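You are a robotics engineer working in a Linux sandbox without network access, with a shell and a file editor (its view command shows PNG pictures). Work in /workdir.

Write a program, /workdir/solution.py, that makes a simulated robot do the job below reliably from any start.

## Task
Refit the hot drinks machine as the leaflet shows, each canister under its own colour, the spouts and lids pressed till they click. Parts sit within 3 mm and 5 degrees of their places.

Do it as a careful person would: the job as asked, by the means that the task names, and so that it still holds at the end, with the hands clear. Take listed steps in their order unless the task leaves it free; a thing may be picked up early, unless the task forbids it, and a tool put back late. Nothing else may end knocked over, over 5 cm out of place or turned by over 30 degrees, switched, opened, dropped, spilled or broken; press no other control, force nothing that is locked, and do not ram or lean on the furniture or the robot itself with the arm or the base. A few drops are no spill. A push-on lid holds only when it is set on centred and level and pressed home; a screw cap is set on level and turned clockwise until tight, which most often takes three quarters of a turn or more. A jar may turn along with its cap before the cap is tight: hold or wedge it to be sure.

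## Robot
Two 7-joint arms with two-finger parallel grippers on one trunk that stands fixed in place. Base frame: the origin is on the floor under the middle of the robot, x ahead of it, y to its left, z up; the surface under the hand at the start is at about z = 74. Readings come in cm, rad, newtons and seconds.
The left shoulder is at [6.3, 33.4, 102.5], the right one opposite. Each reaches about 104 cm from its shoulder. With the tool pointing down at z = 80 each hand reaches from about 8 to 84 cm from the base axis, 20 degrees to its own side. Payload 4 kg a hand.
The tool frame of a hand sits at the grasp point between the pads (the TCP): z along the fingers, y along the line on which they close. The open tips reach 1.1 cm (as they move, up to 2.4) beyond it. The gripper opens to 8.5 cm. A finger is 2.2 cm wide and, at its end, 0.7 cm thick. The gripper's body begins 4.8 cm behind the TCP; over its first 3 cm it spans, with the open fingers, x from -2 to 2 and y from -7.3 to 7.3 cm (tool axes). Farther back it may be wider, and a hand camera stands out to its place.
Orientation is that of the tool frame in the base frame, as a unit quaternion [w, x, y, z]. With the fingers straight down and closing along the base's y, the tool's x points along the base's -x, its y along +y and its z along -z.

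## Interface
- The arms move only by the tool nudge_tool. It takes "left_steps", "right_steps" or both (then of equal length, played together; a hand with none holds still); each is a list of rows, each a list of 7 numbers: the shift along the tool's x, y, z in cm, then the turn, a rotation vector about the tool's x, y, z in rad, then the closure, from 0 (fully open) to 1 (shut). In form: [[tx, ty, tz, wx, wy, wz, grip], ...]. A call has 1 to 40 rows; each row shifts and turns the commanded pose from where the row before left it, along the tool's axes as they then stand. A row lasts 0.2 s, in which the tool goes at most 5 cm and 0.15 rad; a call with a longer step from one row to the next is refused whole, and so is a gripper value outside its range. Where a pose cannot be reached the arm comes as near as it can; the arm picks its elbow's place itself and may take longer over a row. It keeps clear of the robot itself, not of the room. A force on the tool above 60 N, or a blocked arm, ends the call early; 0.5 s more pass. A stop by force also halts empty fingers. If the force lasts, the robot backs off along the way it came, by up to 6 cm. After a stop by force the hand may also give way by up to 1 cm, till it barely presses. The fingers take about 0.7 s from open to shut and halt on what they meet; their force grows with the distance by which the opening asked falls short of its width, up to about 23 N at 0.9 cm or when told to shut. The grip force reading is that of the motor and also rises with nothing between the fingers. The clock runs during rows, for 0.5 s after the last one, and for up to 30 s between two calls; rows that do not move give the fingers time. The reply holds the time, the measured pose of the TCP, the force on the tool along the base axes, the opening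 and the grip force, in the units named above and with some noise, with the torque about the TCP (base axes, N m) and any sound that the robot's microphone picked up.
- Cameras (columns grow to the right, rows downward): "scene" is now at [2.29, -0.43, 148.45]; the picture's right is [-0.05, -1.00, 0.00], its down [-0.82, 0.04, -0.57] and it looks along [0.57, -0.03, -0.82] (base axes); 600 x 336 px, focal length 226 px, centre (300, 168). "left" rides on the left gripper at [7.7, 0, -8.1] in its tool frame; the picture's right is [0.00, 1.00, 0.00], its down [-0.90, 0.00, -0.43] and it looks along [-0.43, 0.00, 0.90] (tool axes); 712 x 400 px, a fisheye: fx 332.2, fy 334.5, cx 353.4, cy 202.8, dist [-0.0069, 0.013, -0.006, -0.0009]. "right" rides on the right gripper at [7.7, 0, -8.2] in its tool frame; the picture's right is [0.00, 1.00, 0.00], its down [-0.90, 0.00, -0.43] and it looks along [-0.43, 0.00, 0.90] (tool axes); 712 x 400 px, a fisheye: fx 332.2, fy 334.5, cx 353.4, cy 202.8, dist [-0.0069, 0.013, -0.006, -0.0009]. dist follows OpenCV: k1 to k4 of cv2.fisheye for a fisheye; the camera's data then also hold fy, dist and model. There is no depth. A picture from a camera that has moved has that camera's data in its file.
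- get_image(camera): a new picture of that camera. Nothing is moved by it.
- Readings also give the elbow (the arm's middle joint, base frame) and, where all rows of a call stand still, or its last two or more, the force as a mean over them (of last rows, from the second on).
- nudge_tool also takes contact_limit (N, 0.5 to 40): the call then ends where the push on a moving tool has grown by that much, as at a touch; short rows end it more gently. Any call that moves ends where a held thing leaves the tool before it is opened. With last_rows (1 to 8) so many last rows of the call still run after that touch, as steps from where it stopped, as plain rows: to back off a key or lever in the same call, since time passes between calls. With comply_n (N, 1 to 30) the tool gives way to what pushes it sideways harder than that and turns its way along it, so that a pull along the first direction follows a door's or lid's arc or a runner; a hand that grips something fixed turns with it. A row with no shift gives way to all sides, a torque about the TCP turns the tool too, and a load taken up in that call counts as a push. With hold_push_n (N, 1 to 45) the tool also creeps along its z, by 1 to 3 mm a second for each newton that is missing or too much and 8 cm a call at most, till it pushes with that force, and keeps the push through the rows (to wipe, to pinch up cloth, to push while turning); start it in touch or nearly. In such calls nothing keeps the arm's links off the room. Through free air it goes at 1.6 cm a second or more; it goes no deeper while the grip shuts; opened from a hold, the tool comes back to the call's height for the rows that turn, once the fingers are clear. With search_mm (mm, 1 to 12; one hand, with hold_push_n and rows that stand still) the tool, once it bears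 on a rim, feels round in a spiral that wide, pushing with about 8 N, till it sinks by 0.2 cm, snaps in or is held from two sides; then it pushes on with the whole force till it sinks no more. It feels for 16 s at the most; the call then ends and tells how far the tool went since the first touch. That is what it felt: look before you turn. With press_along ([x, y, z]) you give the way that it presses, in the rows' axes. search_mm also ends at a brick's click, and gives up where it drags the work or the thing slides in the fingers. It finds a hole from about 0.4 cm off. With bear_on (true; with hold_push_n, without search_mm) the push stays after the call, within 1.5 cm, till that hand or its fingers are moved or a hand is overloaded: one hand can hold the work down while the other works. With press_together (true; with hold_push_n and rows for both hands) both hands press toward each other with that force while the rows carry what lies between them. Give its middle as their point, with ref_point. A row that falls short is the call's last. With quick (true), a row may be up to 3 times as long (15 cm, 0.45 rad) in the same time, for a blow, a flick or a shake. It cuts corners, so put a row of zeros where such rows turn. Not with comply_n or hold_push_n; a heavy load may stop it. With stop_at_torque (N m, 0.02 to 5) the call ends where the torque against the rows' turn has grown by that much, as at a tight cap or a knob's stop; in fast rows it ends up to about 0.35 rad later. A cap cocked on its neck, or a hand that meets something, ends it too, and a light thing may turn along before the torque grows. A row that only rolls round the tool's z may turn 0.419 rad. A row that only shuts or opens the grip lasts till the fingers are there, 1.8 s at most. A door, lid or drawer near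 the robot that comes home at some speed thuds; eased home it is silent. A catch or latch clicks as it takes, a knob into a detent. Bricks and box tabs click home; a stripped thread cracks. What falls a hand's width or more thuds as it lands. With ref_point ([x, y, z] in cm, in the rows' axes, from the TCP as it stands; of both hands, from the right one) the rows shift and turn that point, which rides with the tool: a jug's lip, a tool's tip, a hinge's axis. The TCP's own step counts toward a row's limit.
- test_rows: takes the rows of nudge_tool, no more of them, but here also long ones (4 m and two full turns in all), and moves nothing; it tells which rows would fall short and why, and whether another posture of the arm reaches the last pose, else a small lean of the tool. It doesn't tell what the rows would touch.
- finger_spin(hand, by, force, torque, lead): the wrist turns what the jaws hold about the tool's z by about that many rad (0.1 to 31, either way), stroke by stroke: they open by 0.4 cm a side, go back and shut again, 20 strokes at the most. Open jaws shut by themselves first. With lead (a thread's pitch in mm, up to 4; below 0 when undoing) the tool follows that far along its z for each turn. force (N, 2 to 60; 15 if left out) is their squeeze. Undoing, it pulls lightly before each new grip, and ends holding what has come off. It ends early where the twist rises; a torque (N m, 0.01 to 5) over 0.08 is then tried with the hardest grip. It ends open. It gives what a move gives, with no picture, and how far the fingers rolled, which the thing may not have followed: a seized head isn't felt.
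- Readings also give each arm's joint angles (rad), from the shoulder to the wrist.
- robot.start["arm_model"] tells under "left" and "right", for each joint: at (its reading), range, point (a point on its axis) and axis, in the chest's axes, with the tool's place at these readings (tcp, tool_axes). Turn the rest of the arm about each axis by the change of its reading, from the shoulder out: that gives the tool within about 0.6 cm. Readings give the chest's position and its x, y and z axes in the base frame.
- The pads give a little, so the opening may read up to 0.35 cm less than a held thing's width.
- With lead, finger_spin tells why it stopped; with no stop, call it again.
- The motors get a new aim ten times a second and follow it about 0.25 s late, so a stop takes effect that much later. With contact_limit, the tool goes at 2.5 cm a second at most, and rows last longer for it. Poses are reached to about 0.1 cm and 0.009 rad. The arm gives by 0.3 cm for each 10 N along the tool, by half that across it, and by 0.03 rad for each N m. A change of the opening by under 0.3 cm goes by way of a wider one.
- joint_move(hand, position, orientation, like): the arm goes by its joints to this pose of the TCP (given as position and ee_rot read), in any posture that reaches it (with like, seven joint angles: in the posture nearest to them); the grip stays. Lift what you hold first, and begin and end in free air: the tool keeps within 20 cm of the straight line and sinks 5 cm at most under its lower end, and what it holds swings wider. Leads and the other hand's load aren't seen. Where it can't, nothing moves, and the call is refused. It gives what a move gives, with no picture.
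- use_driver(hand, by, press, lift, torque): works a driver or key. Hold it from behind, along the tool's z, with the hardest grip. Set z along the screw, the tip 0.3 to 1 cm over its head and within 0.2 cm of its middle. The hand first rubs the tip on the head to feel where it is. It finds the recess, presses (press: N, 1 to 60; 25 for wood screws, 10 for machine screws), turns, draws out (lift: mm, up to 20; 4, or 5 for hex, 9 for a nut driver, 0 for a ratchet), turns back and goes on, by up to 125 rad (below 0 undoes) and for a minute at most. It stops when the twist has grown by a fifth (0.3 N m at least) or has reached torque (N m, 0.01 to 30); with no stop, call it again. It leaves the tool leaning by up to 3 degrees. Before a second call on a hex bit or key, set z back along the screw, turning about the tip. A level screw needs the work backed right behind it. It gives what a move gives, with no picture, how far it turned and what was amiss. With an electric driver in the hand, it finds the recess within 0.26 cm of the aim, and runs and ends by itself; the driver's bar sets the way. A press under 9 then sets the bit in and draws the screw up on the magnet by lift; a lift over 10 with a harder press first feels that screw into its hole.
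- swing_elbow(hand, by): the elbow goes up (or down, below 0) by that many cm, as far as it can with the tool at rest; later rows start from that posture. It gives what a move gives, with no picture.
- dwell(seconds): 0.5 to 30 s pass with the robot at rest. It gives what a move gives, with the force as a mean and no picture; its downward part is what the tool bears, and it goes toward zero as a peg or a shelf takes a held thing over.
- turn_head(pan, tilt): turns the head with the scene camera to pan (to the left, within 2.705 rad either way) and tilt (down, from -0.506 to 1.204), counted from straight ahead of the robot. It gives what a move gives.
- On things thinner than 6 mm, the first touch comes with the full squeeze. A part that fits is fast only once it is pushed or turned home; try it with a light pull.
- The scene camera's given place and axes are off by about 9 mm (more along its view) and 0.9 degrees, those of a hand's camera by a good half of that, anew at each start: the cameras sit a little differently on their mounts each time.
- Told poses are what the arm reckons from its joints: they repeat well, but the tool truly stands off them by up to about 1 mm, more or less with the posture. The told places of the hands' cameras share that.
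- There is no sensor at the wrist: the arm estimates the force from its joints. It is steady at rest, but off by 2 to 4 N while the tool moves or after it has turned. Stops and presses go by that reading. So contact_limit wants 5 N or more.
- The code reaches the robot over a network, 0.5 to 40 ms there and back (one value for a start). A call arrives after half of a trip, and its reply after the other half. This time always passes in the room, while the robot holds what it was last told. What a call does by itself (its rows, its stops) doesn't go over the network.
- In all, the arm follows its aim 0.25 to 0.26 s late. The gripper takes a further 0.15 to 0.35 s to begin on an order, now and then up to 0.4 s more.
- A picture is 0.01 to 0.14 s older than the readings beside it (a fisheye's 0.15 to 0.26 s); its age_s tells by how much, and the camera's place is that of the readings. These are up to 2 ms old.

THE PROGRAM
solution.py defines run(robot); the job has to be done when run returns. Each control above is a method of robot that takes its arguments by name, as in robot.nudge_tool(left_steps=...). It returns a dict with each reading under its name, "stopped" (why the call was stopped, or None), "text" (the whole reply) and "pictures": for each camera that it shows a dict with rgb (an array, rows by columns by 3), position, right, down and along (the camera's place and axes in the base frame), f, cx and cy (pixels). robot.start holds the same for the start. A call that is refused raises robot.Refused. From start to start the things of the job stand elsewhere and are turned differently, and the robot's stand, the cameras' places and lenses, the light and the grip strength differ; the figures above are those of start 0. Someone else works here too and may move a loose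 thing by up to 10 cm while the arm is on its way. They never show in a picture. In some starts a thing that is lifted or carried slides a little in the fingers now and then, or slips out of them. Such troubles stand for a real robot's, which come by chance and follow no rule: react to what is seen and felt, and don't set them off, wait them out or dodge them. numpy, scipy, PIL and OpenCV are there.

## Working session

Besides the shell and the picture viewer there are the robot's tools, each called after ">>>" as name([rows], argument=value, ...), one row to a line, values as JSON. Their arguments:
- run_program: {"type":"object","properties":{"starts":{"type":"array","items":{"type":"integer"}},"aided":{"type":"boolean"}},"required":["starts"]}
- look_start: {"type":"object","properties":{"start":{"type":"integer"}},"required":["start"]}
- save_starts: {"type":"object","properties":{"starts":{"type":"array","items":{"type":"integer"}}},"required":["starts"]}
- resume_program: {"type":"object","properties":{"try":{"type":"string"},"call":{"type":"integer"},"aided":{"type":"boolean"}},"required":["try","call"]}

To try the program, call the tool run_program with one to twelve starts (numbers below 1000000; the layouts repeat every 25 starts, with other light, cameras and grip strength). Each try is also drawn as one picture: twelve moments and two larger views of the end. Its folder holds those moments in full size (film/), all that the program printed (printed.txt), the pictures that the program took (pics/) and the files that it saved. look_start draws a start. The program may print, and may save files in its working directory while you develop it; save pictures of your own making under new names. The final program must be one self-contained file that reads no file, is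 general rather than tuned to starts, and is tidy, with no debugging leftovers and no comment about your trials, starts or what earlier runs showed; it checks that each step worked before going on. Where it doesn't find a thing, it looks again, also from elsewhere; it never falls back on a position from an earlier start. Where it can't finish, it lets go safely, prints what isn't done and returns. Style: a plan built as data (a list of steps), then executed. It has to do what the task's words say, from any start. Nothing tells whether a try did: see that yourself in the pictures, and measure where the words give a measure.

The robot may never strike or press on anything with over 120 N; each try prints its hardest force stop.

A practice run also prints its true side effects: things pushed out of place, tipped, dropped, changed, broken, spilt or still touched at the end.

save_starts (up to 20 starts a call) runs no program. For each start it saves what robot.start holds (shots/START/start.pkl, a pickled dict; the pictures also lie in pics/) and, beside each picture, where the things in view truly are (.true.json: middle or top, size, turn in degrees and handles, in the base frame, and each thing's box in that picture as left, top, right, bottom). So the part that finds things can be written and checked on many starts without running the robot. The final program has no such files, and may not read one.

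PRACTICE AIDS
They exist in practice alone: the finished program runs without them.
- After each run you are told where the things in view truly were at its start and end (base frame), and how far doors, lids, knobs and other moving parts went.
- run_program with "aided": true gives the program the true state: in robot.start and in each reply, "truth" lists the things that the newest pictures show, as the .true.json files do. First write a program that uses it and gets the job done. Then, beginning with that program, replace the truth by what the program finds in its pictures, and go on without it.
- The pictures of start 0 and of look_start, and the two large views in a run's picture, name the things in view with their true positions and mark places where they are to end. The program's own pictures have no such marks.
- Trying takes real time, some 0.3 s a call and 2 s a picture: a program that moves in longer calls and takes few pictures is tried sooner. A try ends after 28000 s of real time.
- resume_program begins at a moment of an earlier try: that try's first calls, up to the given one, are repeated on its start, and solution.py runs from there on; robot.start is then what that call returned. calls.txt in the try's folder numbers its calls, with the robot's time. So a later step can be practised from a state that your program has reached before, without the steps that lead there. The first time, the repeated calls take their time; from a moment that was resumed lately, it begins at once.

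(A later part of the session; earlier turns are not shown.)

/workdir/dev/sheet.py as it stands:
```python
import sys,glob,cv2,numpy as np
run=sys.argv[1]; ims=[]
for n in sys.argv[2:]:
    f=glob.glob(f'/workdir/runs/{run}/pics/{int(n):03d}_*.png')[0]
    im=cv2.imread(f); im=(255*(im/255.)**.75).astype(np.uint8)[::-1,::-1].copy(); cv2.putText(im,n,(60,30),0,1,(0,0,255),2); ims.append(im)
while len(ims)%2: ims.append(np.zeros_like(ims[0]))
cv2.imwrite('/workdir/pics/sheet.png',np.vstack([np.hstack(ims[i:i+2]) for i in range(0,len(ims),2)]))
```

View /workdir/pics/labels.png

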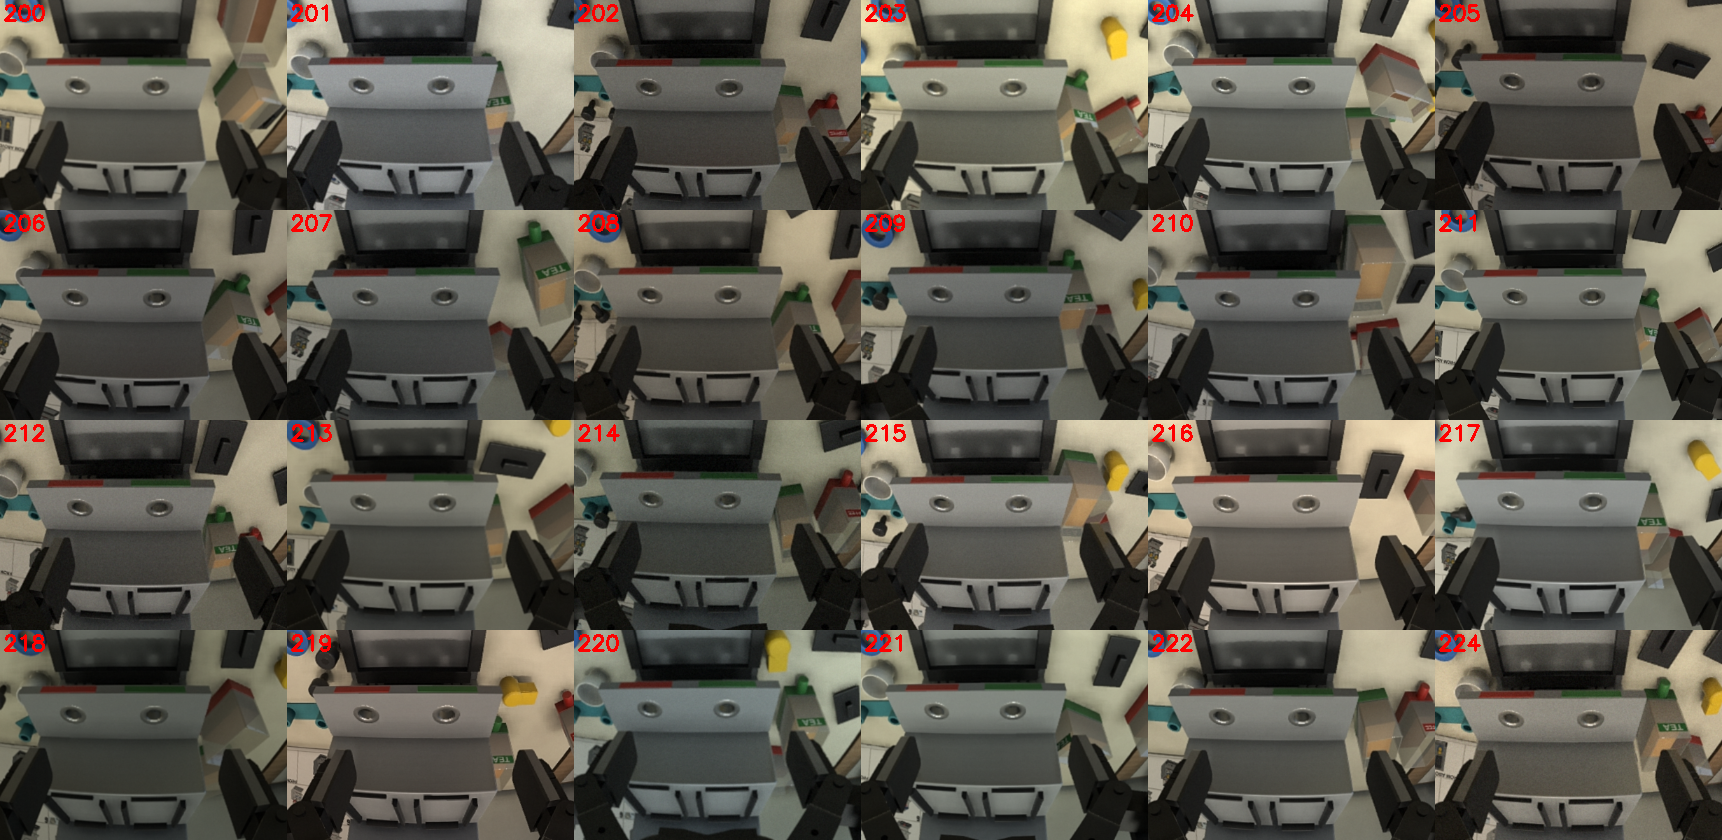

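>>> run_program(starts=[223,225,226,227,228,229,230,231,232,233,234,235], aided=false)

```text
start 223: the program ran to its end; ended at 1111 s after 496 calls; force stops 0; side effects: none; picture: runs/027_start223/film.png
truly, at the start (base frame, cm): mixing funnel middle [46.3, -0.3, 76.2], turned -93.0 degrees; steam trap middle [37.7, -5.3, 74.9], turned -102.0 degrees; tea canister middle [51.8, 29.7, 79.2], turned -105.0 degrees; powder chute middle [26.4, 25.5, 76.2], turned 50.0 degrees; mixing funnel middle [46.6, -12.4, 76.2], turned -95.0 degrees; steam trap middle [40.1, -21.0, 74.9], turned 39.0 degrees; coffee canister middle [57.3, 47.1, 79.2], turned -163.0 degrees; powder chute middle [26.4, 45.0, 76.2], turned 3.0 degrees; drip tray middle [27.1, -7.8, 75.3], turned -85.0 degrees; drip grille middle [29.4, 11.8, 75.0], turned -77.0 degrees; whipper spout middle [54.2, 2.9, 76.3], turned 94.0 degrees; canister lid middle [37.0, 30.4, 75.2], turned 107.0 degrees; whipper spout middle [52.1, -21.5, 76.3], turned -26.0 degrees; canister lid middle [39.6, 46.7, 75.2], turned 175.0 degrees; spout holder middle [55.0, -7.5, 75.7], turned -90.0 degrees
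truly, at the end (base frame, cm): mixing funnel middle [41.8, 10.6, 89.6], turned -166.0 degrees; steam trap middle [41.8, 19.4, 92.1], turned -87.0 degrees; tea canister middle [50.7, 19.4, 98.8], turned -90.0 degrees; powder chute middle [43.0, 10.6, 94.5], turned -90.0 degrees; steam trap middle [41.8, 10.6, 92.1], turned 45.0 degrees; coffee canister middle [50.6, 10.6, 98.8], turned -90.0 degrees; powder chute middle [42.9, 19.4, 94.5], turned -90.0 degrees; drip tray middle [39.7, 15.0, 76.5], turned 90.0 degrees; drip grille middle [39.8, 15.0, 78.1], turned -90.0 degrees; canister lid middle [51.9, 10.6, 104.8], turned 90.0 degrees; canister lid middle [52.1, 19.4, 104.8], turned -90.0 degrees; snack box left front ear middle [28.1, -61.5, 74.1], turned to -0.0 degrees (shut 90.0, open 0.0); idli middle [41.2, 65.7, 75.5], turned -90.0 degrees; snack box front wall middle [28.0, -75.0, 74.1], turned to 0.0 degrees (shut 90.0, open 0.0); idli middle [41.2, 73.5, 75.5], turned -90.0 degrees; snack box left outer wall middle [38.0, -60.7, 74.1], turned to 0.0 degrees (shut 90.0, open 0.0)
truly, parts that move: snack box left front ear turns from 90 (shut) to 0 (open) degrees: -0 at the start, -0 to -0 on the way, -0 at the end; snack box front wall turns from 90 (shut) to 0 (open) degrees: 0 at the start, 0 to 0 on the way, 0 at the end; snack box left outer wall turns from 90 (shut) to 0 (open) degrees: 0 at the start, 0 to 0 on the way, 0 at the end
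spout: the spout has been moved
spout: stopped in row 1 (right hand): the held thing left the tool; the commanded pose is now the measured one
chute: stopped in row 12 (left hand): the held thing left the tool; the commanded pose is now the measured one

start 225: the program ran to its end; ended at 712 s after 342 calls; force stops 0; side effects: none; picture: runs/027_start225/film.png
truly, at the start (base frame, cm): mixing funnel middle [56.1, -19.3, 76.2], turned -81.0 degrees; steam trap middle [47.0, -14.6, 74.9], turned -129.0 degrees; tea canister middle [63.7, 20.4, 79.2], turned 73.0 degrees; powder chute middle [39.2, 8.8, 76.2], turned 141.0 degrees; mixing funnel middle [56.7, -28.2, 76.2], turned -84.0 degrees; steam trap middle [47.2, -30.9, 74.9], turned -86.0 degrees; coffee canister middle [46.9, 16.7, 79.2], turned 92.0 degrees; powder chute middle [52.6, 30.2, 76.2], turned -3.0 degrees; drip tray middle [37.2, -23.9, 75.3], turned -88.0 degrees; drip grille middle [36.8, -4.3, 75.0], turned 91.0 degrees; whipper spout middle [66.8, -37.8, 76.3], turned 114.0 degrees; canister lid middle [40.1, 27.9, 75.2], turned -16.0 degrees; whipper spout middle [47.1, -38.9, 76.3], turned -94.0 degrees; canister lid middle [77.2, 34.3, 75.2], turned 82.0 degrees
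truly, at the end (base frame, cm): mixing funnel middle [51.8, 4.4, 89.6], turned -66.0 degrees; steam trap middle [51.8, -4.5, 92.1], turned 127.0 degrees; tea canister middle [60.6, 4.5, 98.8], turned -90.0 degrees; powder chute middle [53.0, -4.5, 94.5], turned -90.0 degrees; mixing funnel middle [51.8, -4.4, 89.6], turned -53.0 degrees; steam trap middle [51.8, 4.4, 92.1], turned -55.0 degrees; coffee canister middle [60.6, -4.4, 98.8], turned -90.0 degrees; powder chute middle [52.9, 4.4, 94.5], turned -89.0 degrees; drip tray middle [49.7, 0.1, 76.5], turned 90.0 degrees; drip grille middle [49.8, 0.1, 78.1], turned 90.0 degrees; canister lid middle [62.0, 4.5, 104.8], turned 90.0 degrees; canister lid middle [61.9, -4.4, 104.8], turned 90.0 degrees; peanut bar middle [41.5, -58.5, 74.8], turned 5.0 degrees; snack box left front ear middle [38.1, -76.5, 74.1], turned to -0.0 degrees (shut 90.0, open 0.0); snack box left inner wall middle [48.0, -68.3, 74.1], turned to 0.0 degrees (shut 90.0, open 0.0); snack box left wall top middle [48.0, -72.0, 74.1], turned to 0.0 degrees (shut 90.0, open 0.0)
truly, parts that move: snack box left front ear turns from 90 (shut) to 0 (open) degrees: -0 at the start, -0 to -0 on the way, -0 at the end; snack box left inner wall turns from 90 (shut) to 0 (open) degrees: 0 at the start, 0 to 0 on the way, 0 at the end; snack box left wall top turns from 90 (shut) to 0 (open) degrees: 0 at the start, 0 to 0 on the way, 0 at the end

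start 226: the program ran to its end; ended at 943 s after 390 calls; force stops 0; side effects: none; picture: runs/027_start226/film.png
truly, at the start (base frame, cm): mixing funnel middle [56.8, -17.2, 76.2], turned -128.0 degrees; steam trap middle [47.8, -19.1, 74.9], turned -98.0 degrees; tea canister middle [63.5, 13.5, 79.2], turned -79.0 degrees; powder chute middle [36.2, 36.1, 76.2], turned -2.0 degrees; mixing funnel middle [64.0, -33.8, 76.2], turned 88.0 degrees; steam trap middle [55.6, -31.7, 74.9], turned 62.0 degrees; coffee canister middle [83.7, 18.7, 79.2], turned 175.0 degrees; powder chute middle [59.3, 34.1, 76.2], turned 75.0 degrees; drip tray middle [38.3, -16.3, 75.3], turned 85.0 degrees; drip grille middle [37.4, 22.5, 75.0], turned 87.0 degrees; whipper spout middle [45.4, -38.5, 76.3], turned 70.0 degrees; canister lid middle [48.7, 26.7, 75.2], turned -4.0 degrees; whipper spout middle [66.3, -13.1, 76.3], turned 59.0 degrees; canister lid middle [37.7, 0.9, 75.2], turned -9.0 degrees; spout holder middle [65.0, -22.5, 75.7], turned -90.0 degrees
truly, at the end (base frame, cm): mixing funnel middle [51.8, -4.4, 89.6], turned 156.0 degrees; steam trap middle [51.7, 4.3, 92.1], turned -82.0 degrees; powder chute middle [53.0, -4.4, 94.5], turned -90.0 degrees; mixing funnel middle [51.8, 4.4, 89.6], turned 58.0 degrees; steam trap middle [51.8, -4.4, 92.1], turned 33.0 degrees; coffee canister middle [60.6, -4.4, 98.8], turned -90.0 degrees; powder chute middle [52.9, 4.3, 94.5], turned -90.0 degrees; drip tray middle [49.7, 0.0, 76.5], turned -90.0 degrees; drip grille middle [49.8, 0.0, 78.1], turned -90.0 degrees; canister lid middle [61.9, -4.4, 104.8], turned -90.0 degrees; canister lid middle [61.9, 4.4, 104.8], turned 90.0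 degrees; peanut bar middle [41.5, -58.5, 74.8], turned 5.0 degrees; snack box left front ear middle [38.1, -76.5, 74.1], turned to -0.0 degrees (shut 90.0, open 0.0); snack box left inner wall middle [48.0, -68.3, 74.1], turned to 0.0 degrees (shut 90.0, open 0.0); idli middle [51.2, 66.3, 75.5], turned -90.0 degrees; snack box left wall top middle [48.0, -72.0, 74.1], turned to 0.0 degrees (shut 90.0, open 0.0)
truly, parts that move: snack box left front ear turns from 90 (shut) to 0 (open) degrees: -0 at the start, -0 to -0 on the way, -0 at the end; snack box left inner wall turns from 90 (shut) to 0 (open) degrees: 0 at the start, 0 to 0 on the way, 0 at the end; snack box left wall top turns from 90 (shut) to 0 (open) degrees: 0 at the start, 0 to 0 on the way, 0 at the end
coffee canister: the coffee canister has been moved

start 227: the program ran to its end; ended at 690 s after 338 calls; force stops 0; side effects: none; picture: runs/027_start227/film.png
truly, at the start (base frame, cm): mixing funnel middle [45.8, 0.9, 76.2], turned 16.0 degrees; steam trap middle [36.7, -3.8, 74.9], turned -94.0 degrees; tea canister middle [61.4, 30.8, 79.2], turned 80.0 degrees; powder chute middle [27.9, 25.2, 76.2], turned -163.0 degrees; mixing funnel middle [57.9, -22.3, 76.2], turned -69.0 degrees; steam trap middle [38.7, -16.5, 74.9], turned -77.0 degrees; coffee canister middle [63.6, 41.6, 79.2], turned -98.0 degrees; powder chute middle [43.5, 47.6, 76.2], turned 91.0 degrees; drip tray middle [27.7, -8.5, 75.3], turned -87.0 degrees; drip grille middle [28.5, 10.6, 75.0], turned -97.0 degrees; whipper spout middle [60.5, -2.3, 76.3], turned -98.0 degrees; canister lid middle [38.5, 34.4, 75.2], turned -96.0 degrees; whipper spout middle [60.9, -9.4, 76.3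], turned -176.0 degrees; canister lid middle [28.8, 45.1, 75.2], turned 20.0 degrees
truly, at the end (base frame, cm): steam trap middle [41.8, 19.4, 92.1], turned -78.0 degrees; tea canister middle [50.7, 19.4, 98.8], turned -90.0 degrees; powder chute middle [43.0, 10.6, 94.5], turned -90.0 degrees; mixing funnel middle [41.8, 19.4, 89.6], turned -53.0 degrees; steam trap middle [41.8, 10.6, 92.1], turned -77.0 degrees; coffee canister middle [50.7, 10.7, 98.8], turned -90.0 degrees; powder chute middle [43.0, 19.4, 94.5], turned -90.0 degrees; drip tray middle [39.7, 14.9, 76.5], turned 90.0 degrees; drip grille middle [39.8, 15.0, 78.1], turned -90.0 degrees; canister lid middle [52.0, 19.4, 104.8], turned 90.0 degrees; canister lid middle [52.0, 10.7, 104.8], turned 91.0 degrees; snack box left front ear middle [28.1, -61.5, 74.1], turned to -0.0 degrees (shut 90.0, open 0.0); idli middle [41.2, 65.7, 75.5], turned -90.0 degrees; snack box front wall middle [28.0, -75.0, 74.1], turned to 0.0 degrees (shut 90.0, open 0.0); idli middle [41.2, 73.5, 75.5], turned -90.0 degrees; snack box left outer wall middle [38.0, -60.7, 74.1], turned to 0.0 degrees (shut 90.0, open 0.0)
truly, parts that move: snack box left front ear turns from 90 (shut) to 0 (open) degrees: -0 at the start, -0 to -0 on the way, -0 at the end; snack box front wall turns from 90 (shut) to 0 (open) degrees: 0 at the start, 0 to 0 on the way, 0 at the end; snack box left outer wall turns from 90 (shut) to 0 (open) degrees: 0 at the start, 0 to 0 on the way, 0 at the end; snack box left wall top turns from 90 (shut) to 0 (open) degrees: 0 at the start, 0 to 0 on the way, 0 at the end

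start 228: the program ran to its end; ended at 728 s after 334 calls; force stops 0; side effects: none; picture: runs/027_start228/film.png
truly, at the start (base frame, cm): mixing funnel middle [57.1, 11.3, 76.2], turned 152.0 degrees; steam trap middle [46.6, 12.1, 74.9], turned 13.0 degrees; tea canister middle [66.7, 40.4, 79.2], turned -114.0 degrees; powder chute middle [36.0, 44.3, 76.2], turned -3.0 degrees; mixing funnel middle [54.4, -13.4, 76.2], turned -101.0 degrees; steam trap middle [55.0, 1.5, 74.9], turned 133.0 degrees; coffee canister middle [74.0, 54.5, 79.2], turned -132.0 degrees; powder chute middle [52.1, 45.5, 76.2], turned -67.0 degrees; drip tray middle [40.4, -6.4, 75.3], turned -125.0 degrees; drip grille middle [37.9, 25.3, 75.0], turned -84.0 degrees; whipper spout middle [65.0, -10.0, 76.3], turned 52.0 degrees; canister lid middle [40.8, 62.1, 75.3], turned -5.0 degrees; whipper spout middle [68.3, -1.6, 76.3], turned 82.0 degrees; canister lid middle [50.8, 56.8, 75.2], turned 169.0 degrees; spout holder middle [65.0, 2.5, 75.7], turned -90.0 degrees
truly, at the end (base frame, cm): steam trap middle [51.8, 20.6, 92.1], turned 102.0 degrees; tea canister middle [60.7, 29.5, 98.8], turned -90.0 degrees; powder chute middle [52.9, 20.6, 94.5], turned -90.0 degrees; mixing funnel middle [51.8, 29.4, 89.6], turned 78.0 degrees; steam trap middle [51.9, 29.4, 92.1], turned 162.0 degrees; coffee canister middle [60.6, 20.6, 98.8], turned -90.0 degrees; powder chute middle [53.0, 29.4, 94.5], turned -90.0 degrees; drip tray middle [49.7, 24.9, 76.5], turned 90.0 degrees; drip grille middle [49.8, 24.8, 78.1], turned -90.0 degrees; canister lid middle [62.1, 29.5, 104.8], turned 90.0 degrees; canister lid middle [61.9, 20.6, 104.8], turned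 -90.0 degrees; snack box front wall middle [38.0, -65.0, 74.1], turned to 0.0 degrees (shut 90.0, open 0.0); snack box right front ear middle [38.1, -78.5, 74.1], turned to -0.0 degrees (shut 90.0, open 0.0); snack box left front ear middle [38.1, -51.5, 74.1], turned to -0.0 degrees (shut 90.0, open 0.0); snack box middle [48.0, -65.0, 74.1], turned -90.0 degrees; idli middle [51.2, 75.7, 75.5], turned -90.0 degrees
truly, parts that move: snack box front wall turns from 90 (shut) to 0 (open) degrees: 0 at the start, 0 to 0 on the way, 0 at the end; snack box right front ear turns from 90 (shut) to 0 (open) degrees: -0 at the start, -0 to -0 on the way, -0 at the end; snack box left front ear turns from 90 (shut) to 0 (open) degrees: -0 at the start, -0 to -0 on the way, -0 at the end

start 229: the program ran to its end; ended at 855 s after 367 calls; force stops 0; side effects: none; picture: runs/027_start229/film.png
truly, at the start (base frame, cm): mixing funnel middle [64.8, 0.6, 76.2], turned -91.0 degrees; steam trap middle [60.2, -17.9, 74.9], turned -161.0 degrees; tea canister middle [86.2, 36.2, 79.2], turned 180.0 degrees; powder chute middle [60.7, 43.5, 76.2], turned 16.0 degrees; mixing funnel middle [64.0, -9.9, 76.2], turned -90.0 degrees; steam trap middle [57.3, -1.8, 74.9], turned 7.0 degrees; coffee canister middle [70.2, 37.0, 79.2], turned 158.0 degrees; powder chute middle [77.7, 48.7, 76.2], turned 106.0 degrees; drip tray middle [47.5, -10.5, 75.3], turned -89.0 degrees; drip grille middle [50.0, 15.7, 75.0], turned -96.0 degrees; whipper spout middle [75.1, -11.5, 76.8], turned 25.0 degrees; canister lid middle [58.0, 32.2, 75.2], turned -98.0 degrees; whipper spout middle [56.2, -9.3, 76.3], turned -32.0 degrees; canister lid middle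 [49.1, 42.8, 75.2], turned -53.0 degrees
truly, at the end (base frame, cm): mixing funnel middle [61.8, 10.6, 89.6], turned -166.0 degrees; steam trap middle [61.9, 10.6, 92.1], turned -146.0 degrees; tea canister middle [70.5, 19.4, 98.8], turned -90.0 degrees; powder chute middle [63.0, 19.4, 94.5], turned -90.0 degrees; mixing funnel middle [61.8, 19.4, 89.6], turned -45.0 degrees; steam trap middle [61.8, 19.4, 92.1], turned -8.0 degrees; coffee canister middle [70.5, 10.6, 98.8], turned -90.0 degrees; powder chute middle [63.1, 10.6, 94.5], turned -90.0 degrees; drip tray middle [59.7, 14.9, 76.5], turned -90.0 degrees; drip grille middle [59.8, 14.9, 78.1], turned -90.0 degrees; canister lid middle [71.9, 10.7, 104.8], turned -90.0 degrees; canister lid middle [71.9, 19.4, 104.8], turned 90.0 degrees; snack box left front ear middle [48.1, -61.5, 74.1], turned to -0.0 degrees (shut 90.0, open 0.0); snack box front wall middle [48.0, -75.0, 74.1], turned to 0.0 degrees (shut 90.0, open 0.0)
truly, parts that move: snack box left front ear turns from 90 (shut) to 0 (open) degrees: -0 at the start, -0 to -0 on the way, -0 at the end; snack box front wall turns from 90 (shut) to 0 (open) degrees: 0 at the start, 0 to 0 on the way, 0 at the end

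start 230: the program ran to its end; ended at 849 s after 385 calls; force stops 0; side effects: none; picture: runs/027_start230/film.png
truly, at the start (base frame, cm): mixing funnel middle [56.4, -22.9, 76.2], turned 86.0 degrees; steam trap middle [47.0, -16.9, 74.9], turned -94.0 degrees; tea canister middle [84.8, 9.3, 79.2], turned 96.0 degrees; powder chute middle [34.8, 21.5, 76.2], turned 10.0 degrees; mixing funnel middle [50.0, -33.8, 76.2], turned -128.0 degrees; steam trap middle [61.6, -35.7, 74.9], turned -4.0 degrees; coffee canister middle [79.1, 31.5, 79.2], turned -96.0 degrees; powder chute middle [33.9, 32.8, 76.2], turned -91.0 degrees; drip tray middle [37.7, -20.5, 75.3], turned -93.0 degrees; drip grille middle [38.4, 0.6, 75.0], turned 108.0 degrees; whipper spout middle [56.4, -15.9, 76.3], turned -58.0 degrees; canister lid middle [59.2, 21.8, 75.2], turned -16.0 degrees; whipper spout middle [65.0, -27.0, 76.9], turned -90.0 degrees; canister lid middle [44.0, 23.4, 75.2], turned 13.0 degrees
truly, at the end (base frame, cm): steam trap middle [51.9, -4.4, 92.1], turned -138.0 degrees; tea canister middle [60.6, 4.5, 98.8], turned -90.0 degrees; powder chute middle [53.0, 4.4, 94.5], turned -90.0 degrees; mixing funnel middle [51.8, -4.4, 89.6], turned -158.0 degrees; steam trap middle [51.8, 4.4, 92.1], turned -34.0 degrees; coffee canister middle [60.6, -4.4, 98.8], turned -90.0 degrees; powder chute middle [53.1, -4.4, 94.5], turned -90.0 degrees; drip tray middle [49.7, 0.0, 76.5], turned 90.0 degrees; drip grille middle [49.8, -0.1, 78.1], turned 90.0 degrees; canister lid middle [62.0, 4.5, 104.8], turned 90.0 degrees; canister lid middle [61.9, -4.4, 104.8], turned -91.0 degrees; peanut bar middle [41.5, -58.5, 74.8], turned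 5.0 degrees; snack box left front ear middle [38.1, -76.5, 74.1], turned to -0.0 degrees (shut 90.0, open 0.0); snack box left inner wall middle [48.0, -68.3, 74.1], turned to 0.0 degrees (shut 90.0, open 0.0); snack box left wall top middle [48.0, -72.0, 74.1], turned to 0.0 degrees (shut 90.0, open 0.0); idli middle [51.2, 66.3, 75.5], turned -90.0 degrees
truly, parts that move: snack box left front ear turns from 90 (shut) to 0 (open) degrees: -0 at the start, -0 to -0 on the way, -0 at the end; snack box left inner wall turns from 90 (shut) to 0 (open) degrees: 0 at the start, 0 to 0 on the way, 0 at the end; snack box left wall top turns from 90 (shut) to 0 (open) degrees: 0 at the start, 0 to 0 on the way, 0 at the end

start 231: the program ran to its end; ended at 781 s after 356 calls; force stops 0; side effects: none; picture: runs/027_start231/film.png
truly, at the start (base frame, cm): mixing funnel middle [52.1, -5.0, 76.2], turned -87.0 degrees; steam trap middle [43.6, -7.4, 74.9], turned -77.0 degrees; tea canister middle [60.4, 28.5, 79.2], turned -108.0 degrees; powder chute middle [47.2, 45.1, 76.2], turned 144.0 degrees; mixing funnel middle [42.3, -31.3, 76.2], turned 155.0 degrees; steam trap middle [44.7, -21.0, 74.9], turned 146.0 degrees; coffee canister middle [59.1, 42.1, 79.2], turned 61.0 degrees; powder chute middle [32.8, 42.8, 76.2], turned 133.0 degrees; drip tray middle [33.1, -6.2, 75.3], turned -91.0 degrees; drip grille middle [34.8, 12.1, 75.0], turned -103.0 degrees; whipper spout middle [59.0, -2.6, 76.3], turned 16.0 degrees; canister lid middle [31.3, 30.5, 75.2], turned -163.0 degrees; whipper spout middle [61.0, -26.6, 76.3], turned -145.0 degrees; canister lid middle [44.7, 28.8, 75.2], turned -81.0 degrees
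truly, at the end (base frame, cm): mixing funnel middle [46.8, 5.6, 89.6], turned -162.0 degrees; steam trap middle [46.9, 14.3, 92.1], turned -106.0 degrees; tea canister middle [55.6, 14.4, 98.8], turned -90.0 degrees; powder chute middle [48.0, 5.6, 94.5], turned -90.0 degrees; mixing funnel middle [46.9, 14.4, 89.6], turned 125.0 degrees; steam trap middle [46.8, 5.6, 92.1], turned 158.0 degrees; coffee canister middle [55.6, 5.6, 98.8], turned -90.0 degrees; powder chute middle [48.1, 14.3, 94.5], turned -91.0 degrees; drip tray middle [44.7, 9.9, 76.5], turned -90.0 degrees; drip grille middle [44.8, 10.0, 78.1], turned -90.0 degrees; canister lid middle [57.0, 5.6, 104.8], turned 90.0 degrees; canister lid middle [56.9, 14.4, 104.8], turned 90.0 degrees; snack box left front ear middle [33.1, -66.5, 74.1], turned to -0.0 degrees (shut 90.0, open 0.0); snack box front wall middle [33.0, -80.0, 74.1], turned to 0.0 degrees (shut 90.0, open 0.0); snack box left outer wall middle [43.0, -65.8, 74.1], turned to 0.0 degrees (shut 90.0, open 0.0); idli middle [46.2, 68.5, 75.5], turned -90.0 degrees
truly, parts that move: snack box left front ear turns from 90 (shut) to 0 (open) degrees: -0 at the start, -0 to -0 on the way, -0 at the end; snack box front wall turns from 90 (shut) to 0 (open) degrees: 0 at the start, 0 to 0 on the way, 0 at the end; snack box left outer wall turns from 90 (shut) to 0 (open) degrees: 0 at the start, 0 to 0 on the way, 0 at the end
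coffee canister: the coffee canister has been moved

start 232: the program ran to its end; ended at 903 s after 412 calls; force stops 0; side effects: none; picture: runs/027_start232/film.png
truly, at the start (base frame, cm): mixing funnel middle [29.2, 21.1, 76.2], turned 1.0 degrees; steam trap middle [38.4, 11.7, 74.9], turned 139.0 degrees; tea canister middle [44.8, 55.4, 79.2], turned -68.0 degrees; powder chute middle [46.1, 66.4, 76.2], turned 95.0 degrees; mixing funnel middle [53.9, 0.4, 76.2], turned -48.0 degrees; steam trap middle [43.1, -0.4, 74.9], turned -163.0 degrees; coffee canister middle [70.6, 55.8, 79.2], turned 135.0 degrees; powder chute middle [25.8, 61.3, 76.2], turned -102.0 degrees; drip tray middle [27.6, 6.5, 75.3], turned 86.0 degrees; drip grille middle [29.9, 35.8, 75.0], turned 81.0 degrees; whipper spout middle [50.1, 17.8, 76.3], turned 19.0 degrees; canister lid middle [29.5, 52.4, 75.2], turned -118.0 degrees; whipper spout middle [45.8, 23.3, 76.3], turned 90.0 degrees; canister lid middle [28.9, 72.3, 75.3], turned -134.0 degrees; spout holder middle [55.0, 12.5, 75.7], turned -90.0 degrees; idli middle [41.2, 85.7, 75.5], turned -90.0 degrees
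truly, at the end (base frame, cm): mixing funnel middle [41.8, 30.6, 89.6], turned -164.0 degrees; steam trap middle [41.7, 39.5, 92.1], turned 123.0 degrees; tea canister middle [50.7, 39.4, 98.8], turned -90.0 degrees; powder chute middle [42.9, 39.5, 94.5], turned -90.0 degrees; mixing funnel middle [41.8, 39.4, 89.6], turned 167.0 degrees; steam trap middle [41.8, 30.6, 92.1], turned -133.0 degrees; coffee canister middle [50.7, 30.7, 98.8], turned -90.0 degrees; powder chute middle [42.9, 30.6, 94.5], turned -90.0 degrees; drip tray middle [39.7, 34.9, 76.5], turned -90.0 degrees; drip grille middle [39.8, 34.9, 78.1], turned 90.0 degrees; canister lid middle [52.0, 30.7, 104.8], turned 90.0 degrees; canister lid middle [52.1, 39.4, 104.8], turned 90.0 degrees; snack box right front ear middle [28.1, -68.5, 74.1], turned to -0.0 degrees (shut 90.0, open 0.0); snack box right outer wall middle [38.0, -69.2, 74.1], turned to 0.0 degrees (shut 90.0, open 0.0); snack box front wall middle [28.0, -55.0, 74.1], turned to 0.0 degrees (shut 90.0, open 0.0); snack box right wall top middle [38.0, -73.0, 74.1], turned to 0.0 degrees (shut 90.0, open 0.0)
truly, parts that move: snack box right front ear turns from 90 (shut) to 0 (open) degrees: -0 at the start, -0 to -0 on the way, -0 at the end; snack box right outer wall turns from 90 (shut) to 0 (open) degrees: 0 at the start, 0 to 0 on the way, 0 at the end; snack box front wall turns from 90 (shut) to 0 (open) degrees: 0 at the start, 0 to 0 on the way, 0 at the end; snack box right wall top turns from 90 (shut) to 0 (open) degrees: 0 at the start, 0 to 0 on the way, 0 at the end
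drip tray: the fingers met something at the drip tray
drip tray: the drip tray has been moved
spout: stopped in row 16 (left hand): the held thing left the tool; the commanded pose is now the measured one
funnel: stopped in row 11 (left hand): the held thing left the tool; the commanded pose is now the measured one

start 233: the program ran to its end; ended at 989 s after 436 calls; force stops 0; side effects: none; picture: runs/027_start233/film.png
truly, at the start (base frame, cm): mixing funnel middle [57.4, -32.3, 76.2], turned 91.0 degrees; steam trap middle [53.9, -18.6, 74.9], turned -86.0 degrees; tea canister middle [73.5, 13.6, 79.2], turned -99.0 degrees; powder chute middle [42.6, 24.7, 76.2], turned 95.0 degrees; mixing funnel middle [62.6, -23.7, 76.2], turned 14.0 degrees; steam trap middle [57.9, -46.4, 74.9], turned 65.0 degrees; coffee canister middle [70.2, 26.1, 79.2], turned 90.0 degrees; powder chute middle [57.5, 28.0, 76.2], turned 90.0 degrees; drip tray middle [42.9, -32.5, 75.3], turned -98.0 degrees; drip grille middle [43.6, -7.4, 75.0], turned 81.0 degrees; whipper spout middle [74.5, -27.1, 75.6], turned -71.0 degrees; canister lid middle [47.8, 8.2, 75.2], turned -53.0 degrees; whipper spout middle [74.6, -32.9, 76.3], turned 89.0 degrees; canister lid middle [55.5, 20.0, 75.2], turned 97.0 degrees
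truly, at the end (base frame, cm): mixing funnel middle [56.8, -9.4, 89.6], turned 61.0 degrees; steam trap middle [56.7, -9.4, 92.1], turned -161.0 degrees; tea canister middle [65.6, -0.6, 98.8], turned -90.0 degrees; powder chute middle [57.9, -0.6, 94.5], turned -90.0 degrees; mixing funnel middle [56.8, -0.6, 89.6], turned 28.0 degrees; steam trap middle [56.7, -0.7, 92.1], turned 50.0 degrees; coffee canister middle [65.6, -9.3, 98.8], turned -90.0 degrees; powder chute middle [57.8, -9.4, 94.5], turned -90.0 degrees; drip tray middle [54.7, -4.9, 76.5], turned 90.0 degrees; drip grille middle [54.8, -5.0, 78.1], turned 90.0 degrees; canister lid middle [66.9, -0.6, 104.8], turned -90.0 degrees; canister lid middle [66.9, -9.3, 104.8], turned 89.0 degrees; peanut bar middle [46.5, -63.5, 74.8], turned 5.0 degrees; snack box left front ear middle [43.1, -81.5, 74.1], turned to -0.0 degrees (shut 90.0, open 0.0); snack box left inner wall middle [53.0, -73.3, 74.1], turned to 0.0 degrees (shut 90.0, open 0.0); idli middle [56.2, 61.3, 75.5], turned -90.0 degrees
truly, parts that move: snack box left front ear turns from 90 (shut) to 0 (open) degrees: -0 at the start, -0 to -0 on the way, -0 at the end; snack box left inner wall turns from 90 (shut) to 0 (open) degrees: 0 at the start, 0 to 0 on the way, 0 at the end
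coffee canister: stopped in row 11 (left hand): the held thing left the tool; the commanded pose is now the measured one

start 234: the program ran to its end; ended at 970 s after 413 calls; force stops 0; side effects: none; picture: runs/027_start234/film.png
truly, at the start (base frame, cm): mixing funnel middle [54.7, -46.0, 76.2], turned 59.0 degrees; steam trap middle [55.0, -26.7, 74.9], turned 140.0 degrees; tea canister middle [65.7, 3.7, 79.2], turned -87.0 degrees; powder chute middle [68.7, 21.1, 76.2], turned -76.0 degrees; mixing funnel middle [65.7, -46.5, 76.2], turned -90.0 degrees; steam trap middle [56.6, -37.1, 74.9], turned -90.0 degrees; coffee canister middle [80.6, 13.5, 79.2], turned 92.0 degrees; powder chute middle [39.3, 14.4, 76.2], turned -29.0 degrees; drip tray middle [42.7, -33.8, 75.3], turned -83.0 degrees; drip grille middle [44.5, -8.9, 75.0], turned -97.0 degrees; whipper spout middle [74.1, -22.2, 76.3], turned -89.0 degrees; canister lid middle [52.4, 8.7, 75.2], turned 156.0 degrees; whipper spout middle [68.6, -30.4, 76.7], turned -124.0 degrees; canister lid middle [49.8, 20.8, 75.2], turned -102.0 degrees
truly, at the end (base frame, cm): mixing funnel middle [56.8, -5.6, 89.6], turned 44.0 degrees; steam trap middle [56.8, -14.3, 92.1], turned 81.0 degrees; tea canister middle [65.6, -5.6, 98.8], turned -90.0 degrees; powder chute middle [57.9, -5.6, 94.5], turned -90.0 degrees; mixing funnel middle [56.8, -14.4, 89.6], turned -104.0 degrees; steam trap middle [56.7, -5.6, 92.1], turned -60.0 degrees; coffee canister middle [65.6, -14.3, 98.8], turned -90.0 degrees; powder chute middle [57.9, -14.3, 94.5], turned -90.0 degrees; drip tray middle [54.7, -9.9, 76.5], turned -90.0 degrees; drip grille middle [54.8, -9.9, 78.1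], turned -90.0 degrees; canister lid middle [67.0, -14.3, 104.8], turned 89.0 degrees; canister lid middle [67.0, -5.6, 104.8], turned -90.0 degrees; peanut bar middle [46.5, -68.5, 74.8], turned 5.0 degrees; snack box left front ear middle [43.1, -86.5, 74.1], turned to -0.0 degrees (shut 90.0, open 0.0)
truly, parts that move: snack box left front ear turns from 90 (shut) to 0 (open) degrees: -0 at the start, -0 to -0 on the way, -0 at the end
drip tray: the fingers met something at the drip tray
drip tray: the drip tray has been moved

start 235: the program ran to its end; ended at 1065 s after 462 calls; force stops 0; side effects: none; picture: runs/027_start235/film.png
truly, at the start (base frame, cm): mixing funnel middle [62.5, -2.8, 76.2], turned 22.0 degrees; steam trap middle [49.5, -26.9, 74.9], turned 161.0 degrees; tea canister middle [59.4, 23.6, 79.2], turned 93.0 degrees; powder chute middle [40.4, 31.5, 76.2], turned -23.0 degrees; mixing funnel middle [60.3, -12.1, 76.2], turned -101.0 degrees; steam trap middle [52.4, -17.7, 74.9], turned -91.0 degrees; coffee canister middle [82.5, 31.5, 79.2], turned 10.0 degrees; powder chute middle [42.9, 42.8, 76.2], turned -3.0 degrees; drip tray middle [43.2, -13.0, 75.3], turned -92.0 degrees; drip grille middle [42.6, 15.5, 75.0], turned -97.0 degrees; whipper spout middle [66.1, -26.5, 76.3], turned 3.0 degrees; canister lid middle [67.3, 37.4, 75.2], turned 89.0 degrees; whipper spout middle [73.0, -23.4, 76.3], turned -13.0 degrees; canister lid middle [54.7, 34.3, 75.2], turned -63.0 degrees; spout holder middle [70.0, -12.5, 75.7], turned -90.0 degrees
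truly, at the end (base frame, cm): mixing funnel middle [56.8, 5.6, 89.6], turned -53.0 degrees; steam trap middle [56.7, 5.6, 92.1], turned 177.0 degrees; tea canister middle [65.6, 14.5, 98.8], turned -91.0 degrees; powder chute middle [57.9, 5.6, 94.5], turned -90.0 degrees; mixing funnel middle [56.8, 14.4, 89.6], turned -102.0 degrees; steam trap middle [56.7, 14.4, 92.1], turned -82.0 degrees; coffee canister middle [65.6, 5.6, 98.8], turned -90.0 degrees; powder chute middle [57.9, 14.4, 94.5], turned -90.0 degrees; drip tray middle [54.7, 10.0, 76.5], turned -90.0 degrees; drip grille middle [54.8, 10.0, 78.1], turned -90.0 degrees; whipper spout middle [56.8, 5.6, 85.9], turned 32.0 degrees; canister lid middle [66.9, 5.6, 104.8], turned 90.0 degrees; whipper spout middle [56.8, 14.4, 85.9], turned 22.0 degrees; canister lid middle [66.9, 14.5, 104.8], turned 89.0 degrees; snack box left front ear middle [43.1, -66.5, 74.1], turned to -0.0 degrees (shut 90.0, open 0.0); snack box front wall middle [43.0, -80.0, 74.1], turned to 0.0 degrees (shut 90.0, open 0.0)
truly, parts that move: snack box left front ear turns from 90 (shut) to 0 (open) degrees: -0 at the start, -0 to -0 on the way, -0 at the end; snack box front wall turns from 90 (shut) to 0 (open) degrees: 0 at the start, 0 to 0 on the way, 0 at the end; snack box left inner wall turns from 90 (shut) to 0 (open) degrees: 0 at the start, 0 to 0 on the way, 0 at the end; snack box left outer wall turns from 90 (shut) to 0 (open) degrees: 0 at the start, 0 to 0 on the way, 0 at the end; snack box left wall top turns from 90 (shut) to 0 (open) degrees: 0 at the start, 0 to 0 on the way, 0 at the end
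tea canister: stopped in row 11 (left hand): the held thing left the tool; the commanded pose is now the measured one
tea canister: stopped in row 13 (left hand): the held thing left the tool; the commanded pose is now the measured one
tea canister: the tea canister has been moved
lid: no free way for the left hand
```

View /workdir/runs/027_start235/film.png

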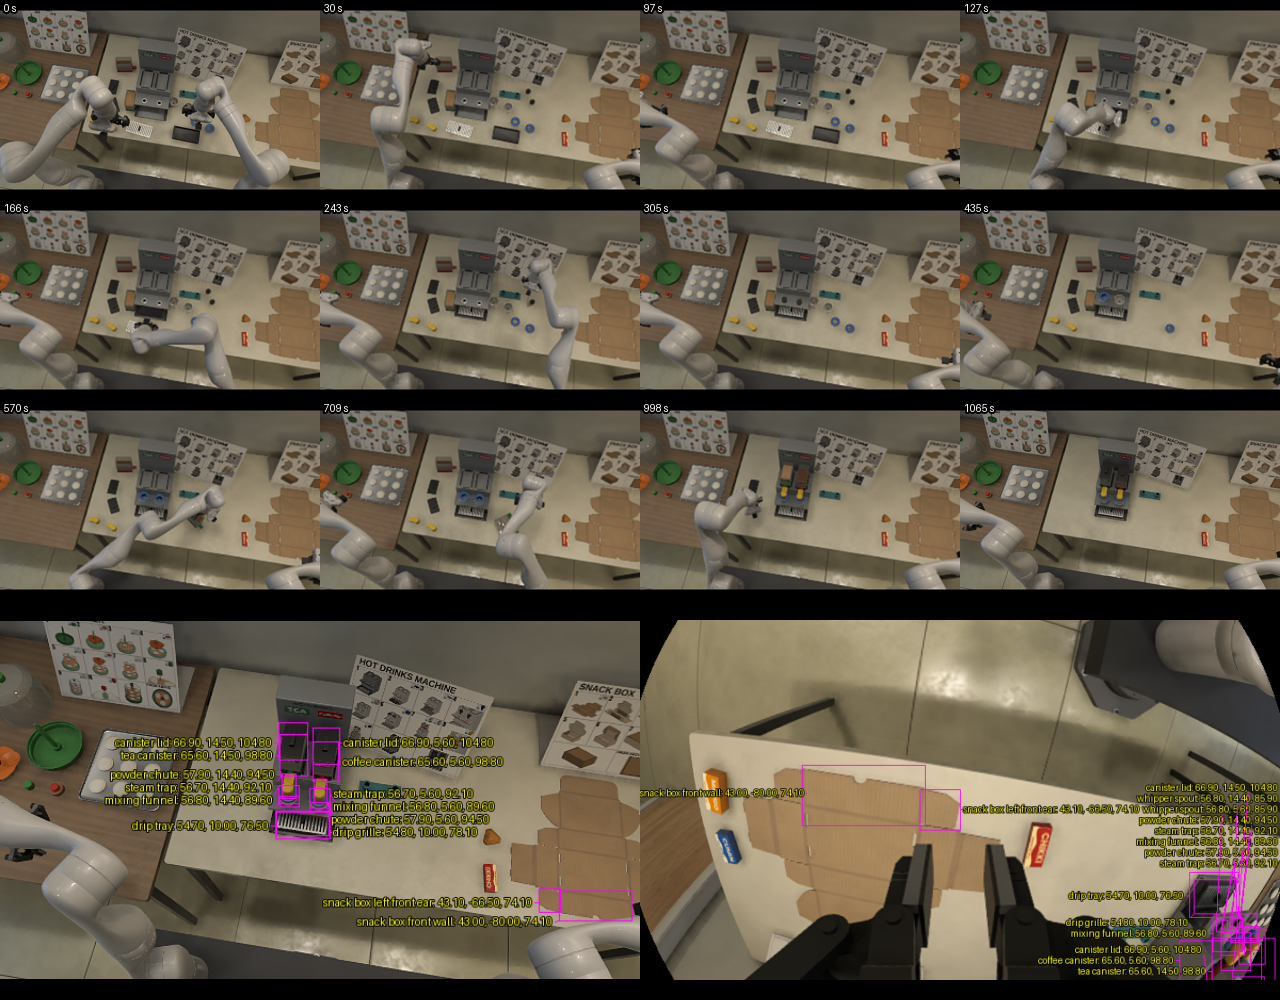

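View /workdir/runs/027_start223/film.png

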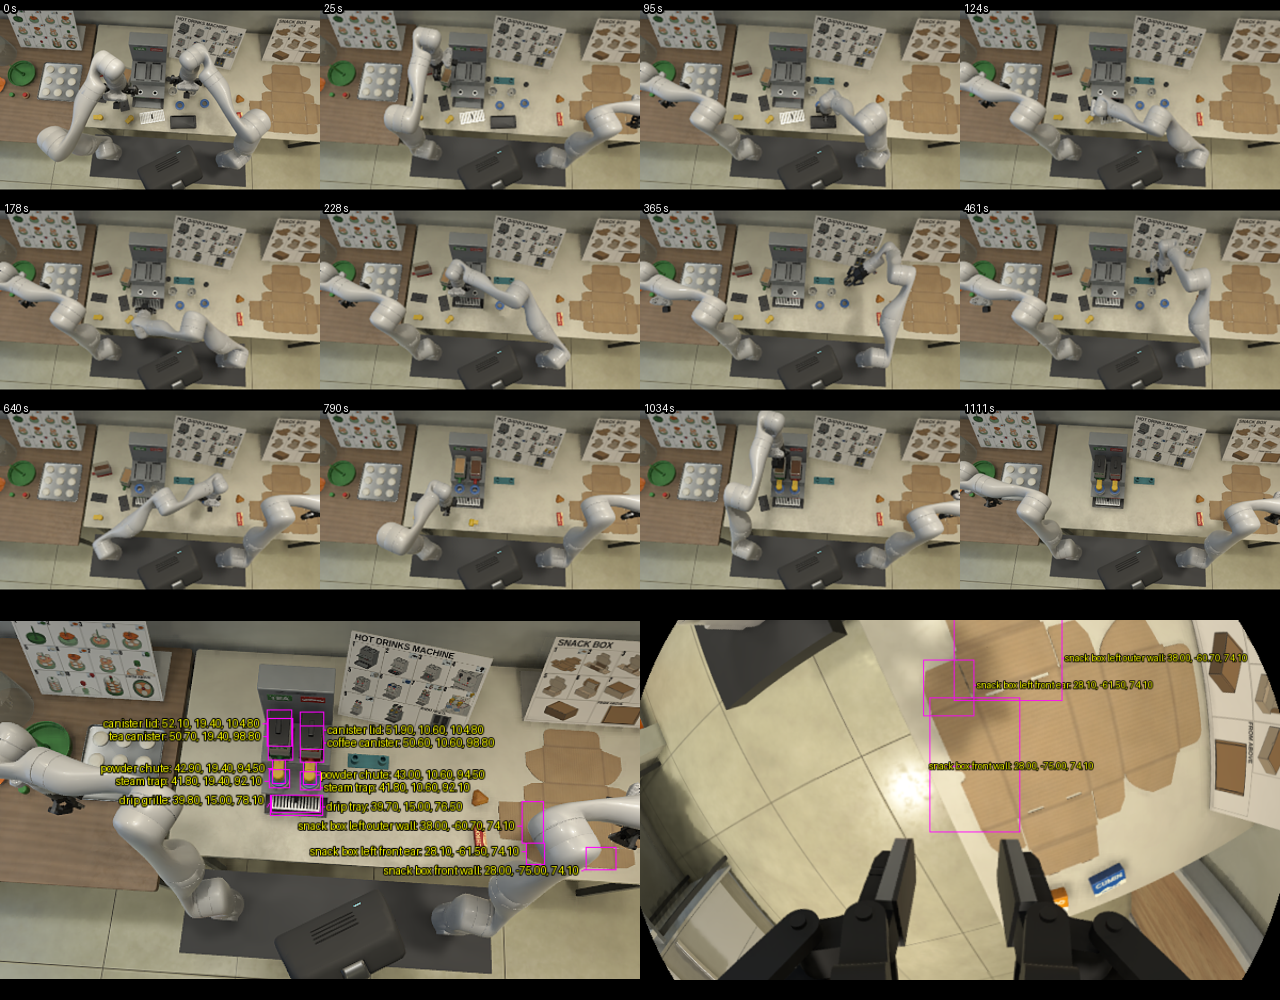

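```bash
cd /workdir; sed -n '395,462p' runs/027_start235/calls.txt | tr '\n' ';'; echo; ls runs/027_start235/pics | grep png | tail -22 | tr '\n' ' '; echo; sed -n '28,56p' runs/027_start234/calls.txt | tr '\n' ';'; echo; ls runs/027_start234/pics | grep png | sed -n 10,22p | tr '\n' ' '; echo;  sed -n '28,56p' runs/027_start232/calls.txt | tr '\n' ';'; echo; ls runs/027_start232/pics | grep png | sed -n 10,22p | tr '\n' ' '
```

```text
395 937.1 s nudge_tool;396 937.1 s test_rows;397 938.4 s nudge_tool;398 938.4 s get_image;399 941.1 s nudge_tool;400 941.1 s get_image;401 945.7 s nudge_tool;402 947.0 s nudge_tool;403 949.1 s nudge_tool;404 949.1 s get_image;405 952.6 s nudge_tool;406 952.9 s test_rows;407 956.4 s nudge_tool;408 956.4 s get_image;409 960.4 s nudge_tool;410 960.4 s get_image;411 961.8 s nudge_tool;412 961.8 s get_image;413 965.1 s nudge_tool;414 967.2 s nudge_tool;415 967.2 s get_image;416 967.5 s test_rows;417 973.6 s nudge_tool;418 976.7 s nudge_tool;419 978.8 s nudge_tool;420 979.9 s nudge_tool;421 982.0 s nudge_tool;422 982.0 s get_image;423 988.1 s joint_move;424 988.3 s test_rows;425 995.2 s nudge_tool;426 998.1 s joint_move;427 998.1 s get_image;428 1002.1 s nudge_tool;429 1002.1 s get_image;430 1003.5 s nudge_tool;431 1003.5 s get_image;432 1006.9 s nudge_tool;433 1006.9 s test_rows;434 1010.8 s nudge_tool;435 1010.8 s get_image;436 1013.6 s nudge_tool;437 1013.6 s get_image;438 1017.1 s nudge_tool;439 1020.1 s nudge_tool;440 1021.8 s nudge_tool;441 1023.9 s nudge_tool;442 1023.9 s get_image;443 1025.1 s test_rows;444 1032.8 s nudge_tool;445 1032.8 s get_image;446 1037.0 s nudge_tool;447 1037.0 s get_image;448 1038.4 s nudge_tool;449 1038.4 s get_image;450 1041.8 s nudge_tool;451 1042.0 s test_rows;452 1046.9 s nudge_tool;453 1046.9 s get_image;454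 1049.8 s nudge_tool;455 1049.8 s get_image;456 1053.6 s nudge_tool;457 1056.5 s nudge_tool;458 1058.2 s nudge_tool;459 1060.3 s nudge_tool;460 1060.3 s get_image;461 1060.5 s test_rows;462 1065.2 s nudge_tool;
435_left.png 440_left.png 444_left.png 446_left.png 451_left.png 455_left.png 457_left.png 459_left.png 462_left.png 469_left.png 475_left.png 477_left.png 479_left.png 483_left.png 485_left.png 490_left.png 493_left.png 495_left.png 497_left.png 501_left.png 503_left.png 509_left.png 
28 41.1 s nudge_tool;29 41.1 s get_image;30 41.6 s test_rows;31 44.9 s nudge_tool;32 44.9 s get_image;33 45.4 s test_rows;34 49.5 s nudge_tool;35 49.6 s get_image;36 81.1 s nudge_tool;37 81.2 s test_rows;38 85.9 s nudge_tool;39 85.9 s get_image;40 89.8 s nudge_tool;41 90.9 s nudge_tool;42 93.0 s nudge_tool;43 100.1 s nudge_tool;44 100.2 s test_rows;45 106.3 s nudge_tool;46 109.0 s joint_move;47 109.0 s get_image;48 115.7 s test_rows;49 122.7 s nudge_tool;50 125.0 s joint_move;51 125.0 s get_image;52 129.4 s nudge_tool;53 129.4 s get_image;54 130.8 s nudge_tool;55 130.8 s get_image;56 134.1 s nudge_tool;
031_right.png 035_right.png 038_right.png 042_right.png 047_right.png 058_right.png 064_right.png 067_right.png 069_right.png 074_right.png 076_right.png 096_left.png 102_left.png 
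28 56.0 s joint_move;29 56.1 s test_rows;30 58.4 s nudge_tool;31 58.4 s get_image;32 59.7 s test_rows;33 63.8 s nudge_tool;34 63.8 s get_image;35 64.4 s test_rows;36 66.7 s nudge_tool;37 66.7 s get_image;38 67.2 s test_rows;39 70.9 s nudge_tool;40 70.9 s get_image;41 102.4 s nudge_tool;42 104.5 s joint_move;43 104.6 s test_rows;44 109.3 s nudge_tool;45 109.3 s get_image;46 113.3 s nudge_tool;47 114.4 s nudge_tool;48 116.6 s nudge_tool;49 127.0 s nudge_tool;50 127.2 s test_rows;51 133.3 s nudge_tool;52 135.7 s joint_move;53 135.7 s get_image;54 144.6 s test_rows;55 151.5 s nudge_tool;56 154.1 s joint_move;
039_right.png 043_right.png 046_right.png 050_right.png 057_right.png 068_right.png 074_right.png 076_right.png 078_right.png 083_right.png 086_right.png 101_right.png 109_left.png 
```

```bash
cd /workdir; python3 dev/sheet.py 027_start234 42 47 58 64; cp pics/sheet.png pics/s234.png; python3 dev/sheet.py 027_start235 455 457 459 462 469 475;  cp pics/sheet.png pics/s235.png
```

```text
(no output)
```

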